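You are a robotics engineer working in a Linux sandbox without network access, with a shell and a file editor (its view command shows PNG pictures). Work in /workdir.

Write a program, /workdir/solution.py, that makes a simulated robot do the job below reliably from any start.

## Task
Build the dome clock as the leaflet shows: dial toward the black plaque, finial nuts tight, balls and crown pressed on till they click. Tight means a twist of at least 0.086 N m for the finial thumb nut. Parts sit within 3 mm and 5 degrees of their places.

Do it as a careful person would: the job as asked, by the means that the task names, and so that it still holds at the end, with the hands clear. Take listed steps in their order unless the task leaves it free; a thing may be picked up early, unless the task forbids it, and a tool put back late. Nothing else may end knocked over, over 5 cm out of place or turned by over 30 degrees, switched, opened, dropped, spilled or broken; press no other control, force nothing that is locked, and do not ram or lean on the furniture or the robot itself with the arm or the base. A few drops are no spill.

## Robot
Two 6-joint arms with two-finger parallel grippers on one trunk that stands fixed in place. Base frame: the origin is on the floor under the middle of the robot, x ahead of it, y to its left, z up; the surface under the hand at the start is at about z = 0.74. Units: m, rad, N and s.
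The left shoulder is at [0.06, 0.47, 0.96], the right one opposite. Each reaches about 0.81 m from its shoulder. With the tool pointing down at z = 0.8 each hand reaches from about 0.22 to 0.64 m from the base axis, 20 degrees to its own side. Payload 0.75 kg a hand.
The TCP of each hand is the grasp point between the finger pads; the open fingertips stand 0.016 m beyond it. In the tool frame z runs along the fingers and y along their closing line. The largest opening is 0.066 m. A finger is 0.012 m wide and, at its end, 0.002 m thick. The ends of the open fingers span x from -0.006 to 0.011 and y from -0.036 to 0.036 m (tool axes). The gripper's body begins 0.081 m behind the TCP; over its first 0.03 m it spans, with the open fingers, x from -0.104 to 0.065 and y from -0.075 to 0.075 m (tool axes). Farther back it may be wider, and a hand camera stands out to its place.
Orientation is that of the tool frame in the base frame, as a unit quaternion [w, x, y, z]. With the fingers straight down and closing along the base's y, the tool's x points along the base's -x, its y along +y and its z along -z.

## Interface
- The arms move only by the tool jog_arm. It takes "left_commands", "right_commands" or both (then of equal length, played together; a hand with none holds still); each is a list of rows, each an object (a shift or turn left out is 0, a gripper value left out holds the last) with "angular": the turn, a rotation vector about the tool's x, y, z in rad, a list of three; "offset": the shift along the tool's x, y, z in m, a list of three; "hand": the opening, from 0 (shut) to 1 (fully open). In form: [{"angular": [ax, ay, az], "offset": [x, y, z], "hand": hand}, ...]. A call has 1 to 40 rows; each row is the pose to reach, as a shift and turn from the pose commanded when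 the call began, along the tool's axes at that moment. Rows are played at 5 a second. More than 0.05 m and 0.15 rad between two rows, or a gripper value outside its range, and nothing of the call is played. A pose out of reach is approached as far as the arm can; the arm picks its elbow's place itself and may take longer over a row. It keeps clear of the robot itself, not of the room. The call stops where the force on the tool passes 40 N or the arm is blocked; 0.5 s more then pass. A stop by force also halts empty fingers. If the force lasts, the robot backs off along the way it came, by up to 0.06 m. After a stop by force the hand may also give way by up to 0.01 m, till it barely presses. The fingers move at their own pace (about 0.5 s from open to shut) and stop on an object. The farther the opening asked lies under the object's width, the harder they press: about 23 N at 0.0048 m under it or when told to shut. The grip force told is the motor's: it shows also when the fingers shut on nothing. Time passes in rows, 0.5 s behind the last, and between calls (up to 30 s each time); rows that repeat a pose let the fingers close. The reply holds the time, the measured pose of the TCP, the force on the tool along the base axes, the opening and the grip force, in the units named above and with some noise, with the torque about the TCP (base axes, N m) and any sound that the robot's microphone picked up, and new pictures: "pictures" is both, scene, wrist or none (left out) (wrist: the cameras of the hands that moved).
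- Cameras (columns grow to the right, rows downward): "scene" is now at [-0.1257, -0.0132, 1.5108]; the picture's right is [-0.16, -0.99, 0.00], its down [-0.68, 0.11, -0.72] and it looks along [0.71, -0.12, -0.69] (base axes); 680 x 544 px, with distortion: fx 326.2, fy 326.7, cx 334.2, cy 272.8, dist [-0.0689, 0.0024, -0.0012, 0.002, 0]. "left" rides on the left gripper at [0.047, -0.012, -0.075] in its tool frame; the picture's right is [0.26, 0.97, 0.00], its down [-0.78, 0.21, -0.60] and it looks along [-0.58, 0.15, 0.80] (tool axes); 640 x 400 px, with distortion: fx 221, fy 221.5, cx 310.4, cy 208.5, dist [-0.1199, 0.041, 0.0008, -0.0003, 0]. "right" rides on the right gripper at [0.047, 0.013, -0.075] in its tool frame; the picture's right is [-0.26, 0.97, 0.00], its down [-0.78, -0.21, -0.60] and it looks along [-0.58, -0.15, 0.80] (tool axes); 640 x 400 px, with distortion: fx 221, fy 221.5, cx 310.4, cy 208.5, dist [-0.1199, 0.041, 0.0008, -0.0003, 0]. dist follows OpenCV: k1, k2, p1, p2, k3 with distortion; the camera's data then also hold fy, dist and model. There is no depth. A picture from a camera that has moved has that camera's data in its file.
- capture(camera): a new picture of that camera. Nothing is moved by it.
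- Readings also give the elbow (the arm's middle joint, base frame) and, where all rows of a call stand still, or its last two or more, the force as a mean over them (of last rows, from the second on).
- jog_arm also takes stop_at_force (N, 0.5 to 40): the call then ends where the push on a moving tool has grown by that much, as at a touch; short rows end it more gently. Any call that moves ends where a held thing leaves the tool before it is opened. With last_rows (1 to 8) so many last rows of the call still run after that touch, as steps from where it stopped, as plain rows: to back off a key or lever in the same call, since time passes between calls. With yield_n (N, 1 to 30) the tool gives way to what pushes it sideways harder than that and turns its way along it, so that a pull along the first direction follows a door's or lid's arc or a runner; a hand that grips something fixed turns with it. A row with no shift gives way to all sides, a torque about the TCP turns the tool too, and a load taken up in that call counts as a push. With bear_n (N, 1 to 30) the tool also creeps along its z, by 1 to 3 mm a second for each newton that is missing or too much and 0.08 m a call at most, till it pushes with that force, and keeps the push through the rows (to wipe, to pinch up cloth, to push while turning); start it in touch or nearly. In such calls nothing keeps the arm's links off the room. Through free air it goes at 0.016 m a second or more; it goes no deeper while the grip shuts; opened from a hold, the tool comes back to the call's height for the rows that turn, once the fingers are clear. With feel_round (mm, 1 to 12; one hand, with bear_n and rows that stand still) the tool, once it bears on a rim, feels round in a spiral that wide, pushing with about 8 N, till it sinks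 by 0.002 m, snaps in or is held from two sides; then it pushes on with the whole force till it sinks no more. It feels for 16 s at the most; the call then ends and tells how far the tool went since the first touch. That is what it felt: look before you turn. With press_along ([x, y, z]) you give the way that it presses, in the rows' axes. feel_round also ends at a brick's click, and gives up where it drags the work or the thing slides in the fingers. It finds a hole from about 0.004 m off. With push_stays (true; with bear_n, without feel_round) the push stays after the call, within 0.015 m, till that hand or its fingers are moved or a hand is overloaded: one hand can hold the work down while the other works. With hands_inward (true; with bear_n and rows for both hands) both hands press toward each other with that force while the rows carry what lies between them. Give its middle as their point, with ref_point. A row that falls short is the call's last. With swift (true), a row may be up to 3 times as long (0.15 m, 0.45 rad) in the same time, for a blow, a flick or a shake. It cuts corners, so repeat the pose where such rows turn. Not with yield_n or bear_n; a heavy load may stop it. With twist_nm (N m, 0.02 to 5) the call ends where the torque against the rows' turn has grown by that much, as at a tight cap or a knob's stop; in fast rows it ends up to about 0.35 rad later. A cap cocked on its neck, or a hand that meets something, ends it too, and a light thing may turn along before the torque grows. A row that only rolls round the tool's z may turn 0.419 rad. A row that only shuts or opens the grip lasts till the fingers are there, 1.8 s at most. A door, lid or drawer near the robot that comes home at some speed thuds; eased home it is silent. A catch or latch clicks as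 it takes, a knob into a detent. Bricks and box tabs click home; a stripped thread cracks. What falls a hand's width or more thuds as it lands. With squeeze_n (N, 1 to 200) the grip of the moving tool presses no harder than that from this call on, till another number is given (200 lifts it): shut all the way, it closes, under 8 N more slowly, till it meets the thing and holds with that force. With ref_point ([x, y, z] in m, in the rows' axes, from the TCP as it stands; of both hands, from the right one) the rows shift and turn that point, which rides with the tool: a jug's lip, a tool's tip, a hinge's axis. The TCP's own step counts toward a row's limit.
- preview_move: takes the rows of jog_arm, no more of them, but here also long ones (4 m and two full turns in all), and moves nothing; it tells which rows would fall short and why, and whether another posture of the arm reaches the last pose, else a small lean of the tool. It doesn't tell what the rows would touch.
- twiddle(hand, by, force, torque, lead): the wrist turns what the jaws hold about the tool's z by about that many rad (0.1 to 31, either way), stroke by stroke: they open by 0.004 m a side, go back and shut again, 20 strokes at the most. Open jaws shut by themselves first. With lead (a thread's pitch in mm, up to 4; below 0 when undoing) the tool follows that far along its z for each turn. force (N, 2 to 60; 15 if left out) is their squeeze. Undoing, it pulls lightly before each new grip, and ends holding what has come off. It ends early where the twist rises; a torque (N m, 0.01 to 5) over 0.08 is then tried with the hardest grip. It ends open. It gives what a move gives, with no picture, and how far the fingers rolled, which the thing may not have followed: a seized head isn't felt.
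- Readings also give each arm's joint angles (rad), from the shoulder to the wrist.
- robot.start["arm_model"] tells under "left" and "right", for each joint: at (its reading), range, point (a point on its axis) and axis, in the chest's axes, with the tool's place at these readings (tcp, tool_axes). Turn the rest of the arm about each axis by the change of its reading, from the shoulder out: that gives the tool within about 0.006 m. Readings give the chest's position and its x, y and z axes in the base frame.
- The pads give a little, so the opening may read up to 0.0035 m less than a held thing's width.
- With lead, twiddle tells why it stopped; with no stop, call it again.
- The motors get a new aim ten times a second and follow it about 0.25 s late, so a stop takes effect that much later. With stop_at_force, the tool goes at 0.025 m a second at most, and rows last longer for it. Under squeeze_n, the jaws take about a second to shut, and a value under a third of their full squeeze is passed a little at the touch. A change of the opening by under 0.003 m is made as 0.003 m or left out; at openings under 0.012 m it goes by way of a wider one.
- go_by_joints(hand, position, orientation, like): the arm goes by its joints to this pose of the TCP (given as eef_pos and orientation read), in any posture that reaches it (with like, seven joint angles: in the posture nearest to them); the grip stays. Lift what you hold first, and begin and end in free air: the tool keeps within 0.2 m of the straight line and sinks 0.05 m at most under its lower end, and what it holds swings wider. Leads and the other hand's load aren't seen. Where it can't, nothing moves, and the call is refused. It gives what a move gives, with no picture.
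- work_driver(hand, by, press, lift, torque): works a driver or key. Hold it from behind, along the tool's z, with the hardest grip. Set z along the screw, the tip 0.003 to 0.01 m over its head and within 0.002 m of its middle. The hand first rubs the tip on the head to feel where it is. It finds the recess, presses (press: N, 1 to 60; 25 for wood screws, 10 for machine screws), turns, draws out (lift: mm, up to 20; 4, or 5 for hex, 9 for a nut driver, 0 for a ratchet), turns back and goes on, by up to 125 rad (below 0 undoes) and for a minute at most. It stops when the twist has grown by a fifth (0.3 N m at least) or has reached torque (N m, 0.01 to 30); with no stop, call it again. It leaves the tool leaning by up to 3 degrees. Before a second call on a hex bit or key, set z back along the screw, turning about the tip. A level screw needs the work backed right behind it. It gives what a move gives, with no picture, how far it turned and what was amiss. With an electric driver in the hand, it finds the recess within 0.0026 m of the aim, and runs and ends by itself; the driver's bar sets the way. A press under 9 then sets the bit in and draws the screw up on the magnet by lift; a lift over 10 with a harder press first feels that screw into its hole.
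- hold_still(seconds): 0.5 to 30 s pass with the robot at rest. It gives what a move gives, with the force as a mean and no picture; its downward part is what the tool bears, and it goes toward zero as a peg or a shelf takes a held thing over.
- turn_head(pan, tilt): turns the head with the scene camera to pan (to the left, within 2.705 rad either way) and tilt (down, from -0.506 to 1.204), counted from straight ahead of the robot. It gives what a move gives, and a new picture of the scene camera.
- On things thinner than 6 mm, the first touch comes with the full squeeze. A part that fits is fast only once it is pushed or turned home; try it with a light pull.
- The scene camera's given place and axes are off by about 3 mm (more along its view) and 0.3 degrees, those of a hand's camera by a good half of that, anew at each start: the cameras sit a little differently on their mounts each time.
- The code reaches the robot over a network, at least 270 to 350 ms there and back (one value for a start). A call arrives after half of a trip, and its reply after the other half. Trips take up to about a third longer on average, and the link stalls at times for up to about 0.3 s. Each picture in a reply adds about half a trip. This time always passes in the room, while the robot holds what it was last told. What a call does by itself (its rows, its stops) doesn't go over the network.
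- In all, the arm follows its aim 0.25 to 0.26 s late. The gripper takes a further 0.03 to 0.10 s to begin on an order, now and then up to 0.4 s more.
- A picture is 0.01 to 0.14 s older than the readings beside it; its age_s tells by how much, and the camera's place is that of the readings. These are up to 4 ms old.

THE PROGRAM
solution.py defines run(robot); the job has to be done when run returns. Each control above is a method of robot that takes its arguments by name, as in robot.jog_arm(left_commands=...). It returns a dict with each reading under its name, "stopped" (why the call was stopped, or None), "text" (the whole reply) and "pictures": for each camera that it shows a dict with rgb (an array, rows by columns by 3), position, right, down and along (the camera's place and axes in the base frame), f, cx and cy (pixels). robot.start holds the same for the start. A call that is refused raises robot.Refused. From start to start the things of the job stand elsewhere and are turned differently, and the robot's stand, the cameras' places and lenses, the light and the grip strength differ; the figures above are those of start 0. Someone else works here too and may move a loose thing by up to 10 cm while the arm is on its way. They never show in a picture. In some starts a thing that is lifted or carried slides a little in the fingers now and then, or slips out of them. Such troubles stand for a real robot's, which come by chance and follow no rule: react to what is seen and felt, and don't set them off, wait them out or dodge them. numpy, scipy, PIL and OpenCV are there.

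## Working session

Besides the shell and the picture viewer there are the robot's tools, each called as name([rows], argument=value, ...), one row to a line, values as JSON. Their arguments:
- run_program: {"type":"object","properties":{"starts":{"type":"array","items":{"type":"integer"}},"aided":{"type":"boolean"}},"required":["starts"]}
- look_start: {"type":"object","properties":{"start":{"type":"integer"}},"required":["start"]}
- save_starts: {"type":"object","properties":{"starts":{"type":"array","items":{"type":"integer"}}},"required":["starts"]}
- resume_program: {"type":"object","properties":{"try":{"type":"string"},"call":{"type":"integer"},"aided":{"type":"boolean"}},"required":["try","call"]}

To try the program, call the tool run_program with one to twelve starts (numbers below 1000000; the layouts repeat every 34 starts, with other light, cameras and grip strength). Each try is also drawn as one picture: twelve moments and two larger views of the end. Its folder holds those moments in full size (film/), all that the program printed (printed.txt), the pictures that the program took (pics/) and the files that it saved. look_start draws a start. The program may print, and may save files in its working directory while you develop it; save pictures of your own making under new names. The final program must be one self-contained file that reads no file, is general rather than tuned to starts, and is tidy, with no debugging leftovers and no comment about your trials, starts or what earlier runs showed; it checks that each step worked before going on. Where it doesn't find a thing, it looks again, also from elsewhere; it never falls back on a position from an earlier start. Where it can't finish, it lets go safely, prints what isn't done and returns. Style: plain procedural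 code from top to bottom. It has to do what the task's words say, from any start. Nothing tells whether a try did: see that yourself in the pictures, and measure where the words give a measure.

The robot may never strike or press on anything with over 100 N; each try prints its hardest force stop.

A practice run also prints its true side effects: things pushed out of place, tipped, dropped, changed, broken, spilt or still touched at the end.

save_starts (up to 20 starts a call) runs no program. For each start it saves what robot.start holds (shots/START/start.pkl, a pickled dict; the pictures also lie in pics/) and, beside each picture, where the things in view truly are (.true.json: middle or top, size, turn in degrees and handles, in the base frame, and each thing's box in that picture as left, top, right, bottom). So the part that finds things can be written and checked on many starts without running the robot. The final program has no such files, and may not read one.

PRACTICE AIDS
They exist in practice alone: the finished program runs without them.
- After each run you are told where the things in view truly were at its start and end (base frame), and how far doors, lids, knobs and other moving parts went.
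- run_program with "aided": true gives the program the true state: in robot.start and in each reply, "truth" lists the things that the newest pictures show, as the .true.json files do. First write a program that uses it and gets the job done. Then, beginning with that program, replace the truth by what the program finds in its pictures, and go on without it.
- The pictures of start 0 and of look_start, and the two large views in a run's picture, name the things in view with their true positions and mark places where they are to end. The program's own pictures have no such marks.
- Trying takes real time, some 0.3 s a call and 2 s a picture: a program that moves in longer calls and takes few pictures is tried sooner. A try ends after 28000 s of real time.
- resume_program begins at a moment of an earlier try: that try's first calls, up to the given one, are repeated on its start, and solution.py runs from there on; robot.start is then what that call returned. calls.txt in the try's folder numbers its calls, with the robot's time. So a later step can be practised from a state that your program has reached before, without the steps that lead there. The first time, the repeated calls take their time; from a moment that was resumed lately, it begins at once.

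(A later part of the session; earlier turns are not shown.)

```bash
        return plan_carry(THINGS[name], pose, place_of(THINGS[host]) @ np.array(mounts), drop, steepest)

    watch("base", doubt_of(0.001, 0.015))
    plan = make_ready(name, onward)
    thing, hand, mount = THINGS[name], plan["hand"], inverse(place_of(THINGS[host])) @ plan["goal"]
    if thing["where"] not in HANDS:
        preview(plan)
        take(thing, plan)

    def seat():
        pose = place_of(THINGS[host]) @ mount
        return pose_of(pose[:3, 3], rot_between(pose[:3, 2], UP) @ pose[:3, :3])

    bring(thing, plan, seat())
    for height in np.linspace(drop, entry + 0.02, 2 + int((drop - entry) / 0.06))[1:]:
        measure_held(thing, look(hand), 0.0007)
        slide(hand, tool_for(thing, seat(), height))
    measure_held(thing, look(hand), 0.0004)
    let_down(thing, seat(), entry, short)
    fasten(thing, host, place_of(THINGS[host]) @ mount)
    return plan


def preview(plan):
    """A look at the seat with the empty hand, from the posture in which the part will come."""
    hand, cloud = plan["hand"], obstacles()
    for q in plan["set"]["path"][-2:]:
        if clearance(hand, q, WIDEST, cloud) > 0.008:
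            open_wide(hand)
            travel(hand, q)
            look(hand)
            return


def leave(plan):
    """Lets go of a part that has been seated."""
    set_opening(plan["hand"], plan["opening"] - 0.004)
    rise(plan["hand"], min(plan["set"]["rise"], LIFT))


def press_on(thing, top, opening):
    """Presses on the thing's top with the fingertips, harder and harder till it clicks. False if it doesn't."""
    point, cloud, places = np.array([0.0045, 0, 0.016]), obstacles([thing["name"]]), []
    for hand in HANDS:
        for lean in (0, 15 * DEG):
            for heading in np.arange(SPOKES) * 2 * np.pi / SPOKES:
                rot = tool_rot(heading, lean)
                place = station(hand, pose_of(carry(place_of(thing), top * UP) - rot @ point, rot), 0.05)
                if place["path"]:
                    places.append((place["cost"] + 4 * lean + 0.1 * norm(place["path"][-1] - joints_now(hand)), place))
    places = [(cost + crowding(place, opening, cloud), place) for cost, place in sorted(places, key=lambda pair: pair[0])[:40]]
    cost, place = min(places, key=lambda pair: pair[0], default=(np.inf, None))
    if cost == np.inf:
        raise RuntimeError("no hand can press on the %s" % thing["kind"])
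    hand, goal = place["hand"], place["tool"]
    ARMS[hand]["point"], NOW["heard"] = point, ""
    set_opening(hand, opening)
    travel(hand, place["path"][-1])
    for height in (0.025, 0.011):
        slide(hand, shifted(goal, height * UP))
    align(hand, shifted(goal, 0.005 * UP), 0.0006)
    lower(hand, goal, (0.002, 0, -0.002, -0.004), steer=0)
    for force in (6, 10, 14, 18, 22, 26, 30):
        if NOW["heard"] or norm(miss(hand, goal)) > 0.009 or not press(hand, goal, force):
            break
    rise(hand, 0.05)
    return "snap" in NOW["heard"] or "click" in NOW["heard"]
E
cat > src/l_steps.py <<'E'


# ---------------------------------------------------------------- bringing the base within reach of both hands

BASE_RADIUS = 0.079
# What it costs to clear a kind of thing out of the base's way.
BOTHER = {"board": np.inf, "block": np.inf, "pillar": 3.0, "platform": 3.0, "dome": 3.0, "nut": 0.3}


def distance_to_way(points, start, end):
    way = end - start
    share = np.clip((points[:, :2] - start) @ way / max(way @ way, 1e-9), 0, 1)
    return np.linalg.norm(points[:, :2] - start - share[:, None] * way, axis=1)


def in_the_way(goal):
    """The things that the base would come near if it slid straight to the goal."""
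    start = place_of(THINGS["base"])[:2, 3]
    return [thing for thing in THINGS.values() if thing["name"] != "base" and thing["where"] == "loose"
            and distance_to_way(carry(place_of(thing), KINDS[thing["kind"]]["skin"][::7]), start, goal[:2, 3]).min()
            < BASE_RADIUS + 0.014]


def awkwardness(pose):
    """How hard the clock is to build there: each rod has to be near one shoulder, and the middle near both."""
    points = carry(pose, MM * np.array([[0, 0, 0], [-ROD, 0, 0], [ROD, 0, 0]]))[:, :2]
    spans = np.array([np.linalg.norm(points - SHOULDER[hand][:2], axis=1) for hand in HANDS])
    tall = [middle_of(THINGS["dome"])[None]] if "dome" in THINGS else []
    room = np.linalg.norm(np.vstack(tall + [ROOM["leaflet"], [[9, 9, 9]]])[:, :2] - points[0], axis=1).min()
    return (max(spans[:, 1:].min(0).max() - 0.49, 0) / 0.035) ** 2 + (max(spans[:, 0].max() - 0.54, 0) / 0.035) ** 2 \
        + (max(0.26 - room, 0) / 0.06) ** 2


def work_pose():
    """The best pose for the base, counting the trouble of getting it there; None if it had best stay."""
    here, spots = place_of(THINGS["base"]), ROOM["table"]
    best = (awkwardness(here) - 1.5, None)
    for spot in spots[(ROOM["inside"] > BASE_RADIUS + 0.012) & (spots[:, 0] < 0.47) & (np.abs(spots[:, 1]) < 0.1)]:
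        poses = [pose_of([*spot, TABLE], rot_z(yaw_of(here) + turn)) for turn in np.arange(-90, 91, 15) * DEG]
        cost, pose = min(((awkwardness(pose) + 0.6 * abs(wrap(yaw_of(pose) - yaw_of(here))), pose) for pose in poses),
                         key=lambda option: option[0])
        if cost < best[0]:
            cost += sum(BOTHER.get(thing["kind"], 1.0) for thing in in_the_way(pose))
            best = min(best, (cost, pose), key=lambda option: option[0])
    return best[1]


def plan_drag(goal):
    """A grip on the base's socket with which one hand can slide it to the goal, turning it as far as that hand can."""
    here, cloud, best = place_of(THINGS["base"]), obstacles(["base"]), {"cost": np.inf}
    own, twist = carry(here, KINDS["base"]["skin"]), twist_between(here, goal)
    for share in (1, 0.5, 0):
        end = twisted(here, twist * [1, 1, 1, 1, 1, share])
        for hand in HANDS:
            for grip in grips_on("base", here):
                take = station(hand, here @ grip["grip"], LIFT)
                cost = take["cost"] + 3 * (1 - share) * abs(twist[5])
                way = [between(here, end, part) @ grip["grip"] for part in np.linspace(0, 1, 7)]
                path = cost < best["cost"] and joints_along(hand, way + [shifted(way[-1], LIFT * UP)], take["path"][0])
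                if path:
                    cost += max(map(strain, path))
                    if cost < best["cost"]:
                        cost += crowding(take, grip["opening"], cloud, own) + crowding({"hand": hand, "path": path, "crowding": None},
                                                                                       grip["opening"], cloud)
                    if cost < best["cost"]:
                        best = dict(grip, cost=cost, hand=hand, take=take, goal=end)
    if best["cost"] == np.inf:
        raise RuntimeError("no hand can take hold of the base")
    return best


def drag(plan):
    base, hand = THINGS["base"], plan["hand"]
    grasp(base, plan)
    start, grip = place_of(base), inverse(place_of(base)) @ tool_now(hand)
    count = 1 + int(max(gap(start, plan["goal"]) / 0.05, abs(twist_between(start, plan["goal"])[5]) / 0.5))
    for k in range(1, count + 1):
        if not slide(hand, shifted(between(start, plan["goal"], k / count) @ grip, 0.001 * UP), pace=0.008, learn=False):
            break
        if abs(width_now(hand) - plan["width"]) > 0.003:
            break
    rest(hand)
    pose = tool_now(hand) @ inverse(grip)
    put("base", pose_of([*pose[:2, 3], TABLE], rot_z(yaw_of(pose))), doubt_of(0.004))["features"] = base["features"][:1]
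    set_opening(hand, plan["opening"])
    rise(hand, LIFT)
    settle_base(60 * DEG)


def keep_free(start, end):
    spots = ROOM["table"]
    spots = spots[distance_to_way(spots, start[:2, 3], end[:2, 3]) < BASE_RADIUS + 0.015]
    ROOM["reserved"] = np.c_[spots, np.full(len(spots), TABLE)]


def place_base():
    """Slides the base to where both hands reach it, clearing loose parts out of its way."""
    for _ in range(4):
        goal = work_pose()
        if goal is None:
            break
        keep_free(place_of(THINGS["base"]), goal)
        for thing in in_the_way(goal):
            if not shift_aside(thing["name"], lambda pose: plan_carry(thing, pose, all_round(pose, 4), LIFT)):
                raise RuntimeError("the %s can't be moved out of the base's way" % thing["kind"])
        drag(plan_drag(goal))
    keep_free(place_of(THINGS["base"]), place_of(THINGS["base"]))
    check_front("base")


# ---------------------------------------------------------------- the steps of the leaflet

# Heights of the seats above the base's underside (mm), and where the balls sit on the pendulum.
PILLAR_SEAT, PLATFORM_SEAT, DOME_SEAT = 28.0, 98.0, 19.5
PINS = [spun(np.eye(4), (45 + 90 * k) * DEG) @ pose_of([PIN_CIRCLE * MM, 0, 18 * MM]) for k in range(4)]


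def built(kind):
    return [thing for thing in THINGS.values() if thing["kind"] == kind and thing["where"] in ("built", "watched")]


def next_of(kind):
    """The name of a part of this kind that is still to be put on: one in a hand, else the nearest."""
    left = [thing for thing in THINGS.values() if thing["kind"] == kind and thing["where"] in ("loose", *HANDS)]
    if not left:
        raise RuntimeError("a %s is not to be found" % kind)
    return min(left, key=lambda thing: (thing["where"] == "loose") * gap(place_of(thing), place_of(THINGS["base"])))["name"]


def vacant(seats, host, kind):
    places = [inverse(place_of(THINGS[host])) @ place_of(thing) for thing in built(kind)]
    return [seat for seat in seats if all(gap(seat, place) > 0.01 for place in places)]


def on_rods(height):
    return [pose_of(MM * np.array([side * ROD, 0, height])) for side in (-1, 1)]


def fit_pendulum():
    if not built("pendulum"):
        leave(seat_part("pendulum", "base", all_round(pose_of([0, 0, 28 * MM]), 4), (SOCKET_TOP - 28) * MM, 0.10))
    examine("pendulum", 8 * DEG)


def fit_balls():
    """Opposite pins take their balls in turn, so that the pendulum leans as little as can be."""
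    while True:
        for ball in built("ball"):
            for _ in range(0 if ball["clicked"] else 2):
                ball["clicked"] = ball["clicked"] or press_on(ball, 0.0187, 0)
                examine("pendulum", 44 * DEG)
            if not ball["clicked"]:
                raise RuntimeError("a ball doesn't click")
        pins = vacant(PINS, "pendulum", "ball")
        if not pins:
            return
        if len(pins) == 3:
            pins = [max(pins, key=lambda pin: gap(pin, built("ball")[0]["mount"]))]
        name = next_of("ball")
        leave(seat_part(name, "pendulum", [pose for pin in pins for pose in all_round(pin)], 0.006, 0.075))
        THINGS[name]["clicked"] = False


def true_pendulum():
    """Turns the pendulum by its knob till its arms stand midway between the rods."""
    for _ in range(4):
        pendulum, base = THINGS["pendulum"], place_of(THINGS["base"])
        turn = wrap(yaw_of(base) - yaw_of(place_of(pendulum)), np.pi / 2)
        if abs(turn) < 2 * DEG:
            break
        goal = pose_of(place_of(pendulum)[:3, 3], rot_z(yaw_of(place_of(pendulum)) + turn))
        plan = plan_carry(pendulum, place_of(pendulum), [goal], LIFT)
        if not plan:
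            raise RuntimeError("no hand can turn the pendulum")
        grasp(pendulum, plan)
        slide(plan["hand"], goal @ inverse(place_of(pendulum)) @ tool_now(plan["hand"]), pace=0.01, learn=False)
        put("pendulum", goal, doubt_of(0.001))
        leave(plan)
        examine("pendulum", 20 * DEG)
    fasten(THINGS["pendulum"], "base", place_of(THINGS["pendulum"]))


def fit_pillars():
    while len(built("pillar")) < 2:
        seats = [pose for seat in vacant(on_rods(PILLAR_SEAT), "base", "pillar") for pose in all_round(seat)]
        leave(seat_part(next_of("pillar"), "base", seats, (ROD_TOP - PILLAR_SEAT) * MM, 0.125))


def fit_platform():
    leave(seat_part("platform", "base", all_round(pose_of([0, 0, PLATFORM_SEAT * MM]), 2), (ROD_TOP - PLATFORM_SEAT) * MM, 0.07))


def pinch_line(hand):
    """The upright plane midway between the pads, as a level direction and a distance along it."""
    tool = tool_now(hand)
    return tool[:2, 1], tool[:2, 1] @ carry(tool, ARMS[hand]["point"])[:2]


def regrip(hand, foot, back):
    """Opens, rolls back and shuts on the nut again. Each grip tells more of where its foot is, which is corrected."""
    last = pinch_line(hand)
    foot[:2] += last[0] * (last[1] - last[0] @ foot[:2])
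    rest(hand, opening=0.026)
    if back:
        roll(hand, back)
    for attempt in range(3):
        if attempt:
            set_opening(hand, 0.026)
        for _ in range(4):
            off, high = foot - carry(tool_now(hand), ARMS[hand]["point"]), tool_now(hand)[2, 3] - foot[2] - 0.0205
            if norm(off[:2]) < 0.001 and -0.0015 < high < 0.004:
                break
            rest(hand, off, np.clip(high / 0.003, -1, 1))
        set_opening(hand, 0)
        if not 0.011 < width_now(hand) < 0.019:
            raise RuntimeError("the fingers have lost the nut")
        line = pinch_line(hand)
        if abs(np.linalg.det([last[0], line[0]])) > 0.5:
            foot[:2] = np.linalg.solve([last[0], line[0]], [last[1], line[1]])
        else:
            foot[:2] += line[0] * (line[1] - line[0] @ foot[:2])
        if abs(carry(inverse(tool_now(hand)), foot + 0.0105 * UP)[0] - ARMS[hand]["point"][0]) < 0.0017:
            break
    rest(hand, down=np.clip(high / 0.003, -0.3, 0.8))


def twist_now(hand):
    return NOW["reply"][hand + "_wrist_torque"][2]


def screw_down(nut, hand):
    """Runs the nut down its rod stroke by stroke, then turns it slowly till the twist shows that it is tight."""
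    foot, free = place_of(nut)[:3, 3].copy(), []
    ARMS[hand]["point"] = np.array([0.001, 0, 0.01])
    rest(hand, down=1.0)
    for _ in range(22):
        left = 2.6 - MIRROR[hand] * joints_now(hand)[5]
        count, stiff = max(int(left / 1.2), 1), False
        for _ in range(count):
            stiff = not roll(hand, left / count, twist_nm=0.2) or (len(free) > 3 and twist_now(hand) > np.median(free) + 0.075)
            if stiff:
                break
            free.append(twist_now(hand))
        if stiff:
            regrip(hand, foot, min(0.0, 0.5 - MIRROR[hand] * joints_now(hand)[5]))
            twists = [0.0, 0.0]
            for _ in range(14):
                roll(hand, 0.08)
                twists.append(twist_now(hand) - np.median(free))
                if np.median(twists[-3:]) > 0.115:
                    rest(hand, opening=0.026)
                    return foot
        regrip(hand, foot, -2.6 - MIRROR[hand] * joints_now(hand)[5])
    raise RuntimeError("a nut doesn't get tight")


def fit_nuts():
    while len(built("nut")) < 2:
        name = next_of("nut")
        seats = [pose for seat in vacant(on_rods(PLATFORM_SEAT + 3), "base", "nut") for pose in all_round(seat)]
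        plan = seat_part(name, "base", seats, (ROD_TOP - PLATFORM_SEAT - 3) * MM, 0.06, short=0.005, steepest=0)
        was = place_of(THINGS[name])[:3, 3]
        foot = screw_down(THINGS[name], plan["hand"])
        rise(plan["hand"], 0.06)
        put("base", shifted(place_of(THINGS["base"]), foot - was), doubt_of(0.008))["features"] = KINDS["base"]["features"][:1]
        for view in look_round(middle_of(THINGS["base"]), 0.16, [[plan["hand"]], HANDS]):
            take_in(view)
        examine_platform()


def examine_platform():
    """The platform shows how the base is turned, once the nuts hide the rods."""
    platform, base = THINGS["platform"], THINGS["base"]
    mount = platform["mount"] if platform["where"] == "built" else inverse(place_of(base)) @ place_of(platform)
    pose = place_of(examine("platform", 32 * DEG))
    put("base", pose_of(place_of(base)[:3, 3], rot_z(yaw_of(pose) - yaw_of(mount))), doubt_of(0.001, 0.01))
    fasten(platform, "base", pose)


def fit_movement():
    if not built("movement"):
        if THINGS["movement"]["where"] == "loose":
            check_front("movement")
        platform = examine("platform", 4 * DEG)
        turn = np.pi * (place_of(platform)[:3, 1] @ place_of(THINGS["base"])[:3, 1] < 0)
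        leave(seat_part("movement", "platform", [pose_of([0, 0, 3 * MM], rot_z(turn))], 0.010, 0.07))
        fasten(platform, "base", place_of(platform))
    examine("movement", 4 * DEG)


def fit_crown():
    if not built("crown"):
        leave(seat_part("crown", "movement", all_round(pose_of([0, 0, 64.2 * MM])), 0.0078, 0.06))
    if not (press_on(THINGS["crown"], 0.0257, 0.009) or press_on(THINGS["crown"], 0.0257, 0.009)):
        raise RuntimeError("the crown doesn't click")
    fasten(THINGS["movement"], "base", place_of(THINGS["movement"]))


def fit_dome():
    leave(seat_part("dome", "base", all_round(pose_of([0, 0, DOME_SEAT * MM])), 0.0085, 0.205))


STEPS = [("finding the parts", survey), ("placing the base", place_base), ("the pendulum", fit_pendulum), ("the balls", fit_balls),
         ("turning the pendulum true", true_pendulum), ("the pillars", fit_pillars), ("the platform", fit_platform),
         ("the nuts", fit_nuts), ("the movement", fit_movement), ("the crown", fit_crown), ("the dome", fit_dome)]
E
python3 - <<'E'
import re
p='/workdir/dev/du.py'; s=open(p).read()
s=s.replace("name=k+(str(n[k]) if k in('ball','nut','pillar') else '')","name=k+(' %d'%(n[k]+1) if k in('ball','nut','pillar') else '')").replace("put(name,k,twisted","put(name,twisted")
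open(p,'w').write(s)
E
sed -i 's/^ROOM = {"leaflet": np.zeros((0, 3)), "table": None, "inside": None, /ROOM = {"leaflet": np.zeros((0, 3)), "table": None, "inside": None, "shown": None, /; s/^# Points on the leaflet and on the table, how far inside its edges those lie, and points kept free for the base./# Points on the leaflet and on the table, how far inside its edges those lie, the pixels of the head'"'"'s picture that\n# show the table, and points kept free for the base./' src/g_planning.py
cd /workdir; python3 -c "
import sys; sys.path.insert(0,'dev')
import du"; python3 -m pyflakes dev/S.py 2>&1 | head
```

```text
python3.13: No module named pyflakes
```

```bash
cd /workdir; ls; wc -l src/*.py; cat src/a_geometry.py src/b_arm.py
```

```text
dev
pics
runs
shots
solution.py
src
start0
tmp
   181 src/a_geometry.py
    85 src/b_arm.py
    91 src/c_parts.py
   232 src/d_vision.py
   207 src/e_world.py
   205 src/f_motion.py
   137 src/g_planning.py
   164 src/h_grips.py
   192 src/i_finding.py
   164 src/j_looking.py
   231 src/k_handling.py
   305 src/l_steps.py
  2194 total
"""Builds the dome clock: base, pendulum, balls, pillars, platform, nuts, movement, crown, dome."""
import cv2
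import numpy as np
from scipy import ndimage
from scipy.optimize import linear_sum_assignment
from scipy.spatial import ConvexHull, KDTree
from scipy.spatial.transform import Rotation

TABLE = 0.74
MM = 0.001
DEG = np.pi / 180
UP = np.array([0.0, 0.0, 1.0])
HANDS = ("left", "right")

# ---------------------------------------------------------------- poses


def rot_x(a):
    c, s = np.cos(a), np.sin(a)
    return np.array([[1, 0, 0], [0, c, -s], [0, s, c]])


def rot_y(a):
    c, s = np.cos(a), np.sin(a)
    return np.array([[c, 0, s], [0, 1, 0], [-s, 0, c]])


def rot_z(a):
    c, s = np.cos(a), np.sin(a)
    return np.array([[c, -s, 0], [s, c, 0], [0, 0, 1]])


def rot_of(vector):
    return cv2.Rodrigues(np.array(vector, float))[0]


def vector_of(rot):
    return Rotation.from_matrix(rot).as_rotvec()


def unit(v):
    return v / np.maximum(np.linalg.norm(v, axis=-1, keepdims=True), 1e-12)


def norm(v):
    return float(np.linalg.norm(v))


def wrap(angle, period=2 * np.pi):
    return (angle + period / 2) % period - period / 2


def rot_between(a, b):
    """The shortest turn that takes direction a to direction b."""
    axis = np.cross(a, b)
    if norm(axis) < 1e-9:
        return np.eye(3) if a @ b > 0 else rot_of(np.pi * unit(np.cross(a, [0.6, 0.48, 0.64])))
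    return rot_of(unit(axis) * np.arctan2(norm(axis), a @ b))


def pose_of(position=(0, 0, 0), rot=None):
    pose = np.eye(4)
    pose[:3, 3] = position
    if rot is not None:
        pose[:3, :3] = rot
    return pose


def inverse(pose):
    return pose_of(-pose[:3, :3].T @ pose[:3, 3], pose[:3, :3].T)


def carry(pose, points):
    return np.asarray(points, float) @ pose[:3, :3].T + pose[:3, 3]


def shifted(pose, shift):
    return pose_of(pose[:3, 3] + shift, pose[:3, :3])


def twisted(pose, twist):
    """The pose shifted by twist[:3] and turned about its own origin by twist[3:], in base axes."""
    return pose_of(pose[:3, 3] + twist[:3], rot_of(twist[3:]) @ pose[:3, :3])


def twist_between(a, b):
    return np.r_[b[:3, 3] - a[:3, 3], vector_of(b[:3, :3] @ a[:3, :3].T)]


def between(a, b, share):
    return twisted(a, twist_between(a, b) * share)


def spun(pose, angle):
    return pose @ pose_of(rot=rot_z(angle))


def yaw_of(pose):
    return float(np.arctan2(pose[1, 0], pose[0, 0]))


def tilt_of(pose):
    return float(np.arccos(np.clip(pose[2, 2], -1, 1)))


def gap(a, b):
    """The level distance between two poses."""
    return norm(a[:2, 3] - b[:2, 3])


# ---------------------------------------------------------------- bodies made of convex pieces (sizes in mm)


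def turned_piece(profile, at=(0, 0), sides=24):
    """Corners of a convex lathe shape; the profile lists (radius, height)."""
    a = np.arange(sides) * 2 * np.pi / sides
    grow = 2 / (1 + np.cos(np.pi / sides))
    return MM * np.vstack([np.c_[at[0] + grow * r * np.cos(a), at[1] + grow * r * np.sin(a), np.full(sides, z)]
                           for r, z in profile])


def box_piece(xs, ys, zs):
    return MM * np.array([[x, y, z] for x in xs for y in ys for z in zs], float)


def block_of(cloud):
    """A convex piece for clearance checks: its corners and the planes of its faces and of its bounding box."""
    hull = ConvexHull(cloud)
    box = np.c_[np.r_[np.eye(3), -np.eye(3)], np.r_[-cloud.max(0), cloud.min(0)]]
    planes = np.vstack([hull.equations, box])
    return {"corners": cloud[hull.vertices], "planes": planes[np.unique(np.round(planes[:, :3] * 4), axis=0, return_index=True)[1]]}


def body_of(*pieces):
    """Edges of the pieces, each with the normals of its two faces."""
    ends, normals, owner, corners = [], [], [], []
    for number, cloud in enumerate(pieces):
        hull = ConvexHull(cloud)
        face = np.repeat(np.arange(len(hull.simplices)), 3)
        other = hull.neighbors.ravel()
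        pair = np.stack([np.roll(hull.simplices, -1, 1).ravel(), np.roll(hull.simplices, -2, 1).ravel()], 1)
        both = np.stack([hull.equations[face, :3], hull.equations[other, :3]], 1)
        keep = (face < other) & ((both[:, 0] * both[:, 1]).sum(1) < 1 - 1e-7)
        ends.append(cloud[pair[keep]])
        normals.append(both[keep])
        owner.append(np.full(keep.sum(), number))
        corners.append(cloud[hull.vertices])
    every = np.vstack(corners)
    middle = (every.min(0) + every.max(0)) / 2
    return {"ends": np.vstack(ends), "normals": np.vstack(normals), "owner": np.concatenate(owner),
            "corners": corners, "middle": middle, "radius": float(np.linalg.norm(every - middle, axis=1).max())}


def sight_planes(body, eye):
    """The edges that outline each piece as seen from the eye, and the planes through them and the eye."""
    facing = np.einsum("ekj,ej->ek", body["normals"], eye - body["ends"][:, 0]) > 0
    rim = facing[:, 0] != facing[:, 1]
    ends, owner = body["ends"][rim], body["owner"][rim]
    planes = unit(np.cross(ends[:, 0] - eye, ends[:, 1] - eye))
    inner = np.array([c.mean(0) for c in body["corners"]])[owner]
    planes *= -np.sign((planes * (inner - eye)).sum(1))[:, None]
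    return ends, planes, owner


def angle_outside(rays, planes, owner):
    """For each ray and piece, the angle by which the ray misses the piece (below 0: it hits)."""
    return np.maximum.reduceat(rays @ planes.T, np.flatnonzero(np.diff(owner, prepend=-1)), axis=1)


def outline(body, eye, step, margin):
    """Points along the body's outline, 'step' rad apart, with the edge's direction and the way out."""
    ends, planes, owner = sight_planes(body, eye)
    length = np.linalg.norm(unit(ends[:, 1] - eye) - unit(ends[:, 0] - eye), axis=1)
    total = np.cumsum(length)
    at = np.arange(step / 2, total[-1], step)
    edge = np.searchsorted(total, at)
    along = ends[edge, 1] - ends[edge, 0]
    points = ends[edge, 1] - along * ((total[edge] - at) / length[edge])[:, None]
    free = angle_outside(unit(points - eye) + planes[edge] * margin, planes, owner).min(1) > 0.7 * margin
    return points[free], unit(along[free]), planes[edge][free]


# ---------------------------------------------------------------- the arms' kinematics

SHOULDER = {"left": np.array([0.06, 0.47, 0.96]), "right": np.array([0.06, -0.47, 0.96])}
MIRROR = {"left": -1.0, "right": 1.0}
UPPER_ARM = np.array([0.06, 0.0, 0.3])
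FOREARM = 0.3
HAND_LENGTH = 0.2
JOINT_LOW = np.array([-3.054, -1.815, 0.035, -3.054, -1.832, -3.054])
JOINT_HIGH = np.array([3.054, 1.221, 3.106, 3.054, 2.199, 3.054])
MOUNT = {"left": pose_of([0.0469, -0.0127, -0.0748], rot_of([-0.5436, -0.4188, 1.2633])),
         "right": pose_of([0.0471, 0.0121, -0.0755], rot_of([-0.4476, -0.5821, 1.7585]))}

# What calibration finds for an arm: six joint offsets, the shoulder's shift (3) and lean (2), and the
# camera's shift and turn on its mount (6). For the scene camera: its shift and turn.
ARM_SPREAD = np.array([0.009] * 3 + [0.05] * 3 + [0.004] * 3 + [0.008] * 2 + [0.002] * 3 + [0.0035] * 3)
ERROR_SPREAD = {"left": ARM_SPREAD, "right": ARM_SPREAD, "scene": np.array([0.004] * 3 + [0.006] * 3)}
ERRORS = {name: np.zeros(len(spread)) for name, spread in ERROR_SPREAD.items()}


def links(hand, q):
    """The tool's pose, and a point and the axis of each joint."""
    s, shoulder = MIRROR[hand], SHOULDER[hand]
    waist = rot_z(s * q[0])
    upper = waist @ rot_y(q[1])
    fore = upper @ rot_y(q[2])
    rolled = fore @ rot_z(s * q[3])
    tool = rolled @ rot_y(q[4]) @ rot_z(s * q[5])
    elbow = shoulder + upper @ UPPER_ARM
    wrist = elbow + FOREARM * fore[:, 2]
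    return (pose_of(wrist + HAND_LENGTH * tool[:, 2], tool),
            np.array([shoulder, shoulder, elbow, wrist, wrist, wrist]),
            np.array([s * UP, waist[:, 1], waist[:, 1], s * fore[:, 2], rolled[:, 1], s * tool[:, 2]]))


def tool_at(hand, q):
    return links(hand, q)[0]


def joints_for(hand, pose, near=None):
    """Joint angles (elbow up) for a tool pose, or None; of the two wrist postures the one nearer to 'near'."""
    s = MIRROR[hand]
    w = pose[:3, 3] - HAND_LENGTH * pose[:3, 2] - SHOULDER[hand]
    upper = norm(UPPER_ARM)
    cosine = (w @ w - upper ** 2 - FOREARM ** 2) / (2 * upper * FOREARM)
    if abs(cosine) > 1:
        return None
    bend, crook, heading = np.arccos(cosine), np.arctan2(UPPER_ARM[0], UPPER_ARM[2]), np.arctan2(w[1], w[0])
    lift = np.arctan2(np.hypot(w[0], w[1]), w[2]) - np.arctan2(FOREARM * np.sin(bend), upper + FOREARM * cosine) - crook
    m = (rot_z(heading) @ rot_y(lift + bend + crook)).T @ pose[:3, :3]
    q = np.array([s * heading, lift, bend + crook, s * np.arctan2(m[1, 2], m[0, 2]),
                  np.arccos(np.clip(m[2, 2], -1, 1)), s * np.arctan2(m[2, 1], -m[2, 0])])
    flipped = np.r_[q[:3], wrap(q[3] + np.pi), -q[4], wrap(q[5] + np.pi)]
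    roll = 0.0 if near is None else near[3]
    return q if abs(q[3] - roll) <= abs(flipped[3] - roll) else flipped


def read_joints(reply, hand):
    return np.array(reply[hand + "_joint angles"])[[0, 1, 3, 4, 5, 6]]


def read_pose(reply, hand):
    w, x, y, z = reply[hand + "_orientation"]
    return pose_of(reply[hand + "_eef_pos"], Rotation.from_quat([x, y, z, w]).as_matrix())


def shoulder_error(hand):
    shoulder = pose_of(SHOULDER[hand])
    return twisted(shoulder, np.r_[ERRORS[hand][6:11], 0]) @ inverse(shoulder)


def true_tool(hand, q):
    """Where the tool truly is when the joints read q."""
    return shoulder_error(hand) @ tool_at(hand, q + ERRORS[hand][:6])


def true_pose(hand, q, read):
    """The same, with the finer digits of the pose that was read."""
    return true_tool(hand, q) @ inverse(tool_at(hand, q)) @ read


def true_joints(hand, pose, near=None):
    """The joint readings at which the tool truly has that pose, or None."""
    q = joints_for(hand, inverse(shoulder_error(hand)) @ pose, near)
    return None if q is None else q - ERRORS[hand][:6]
```

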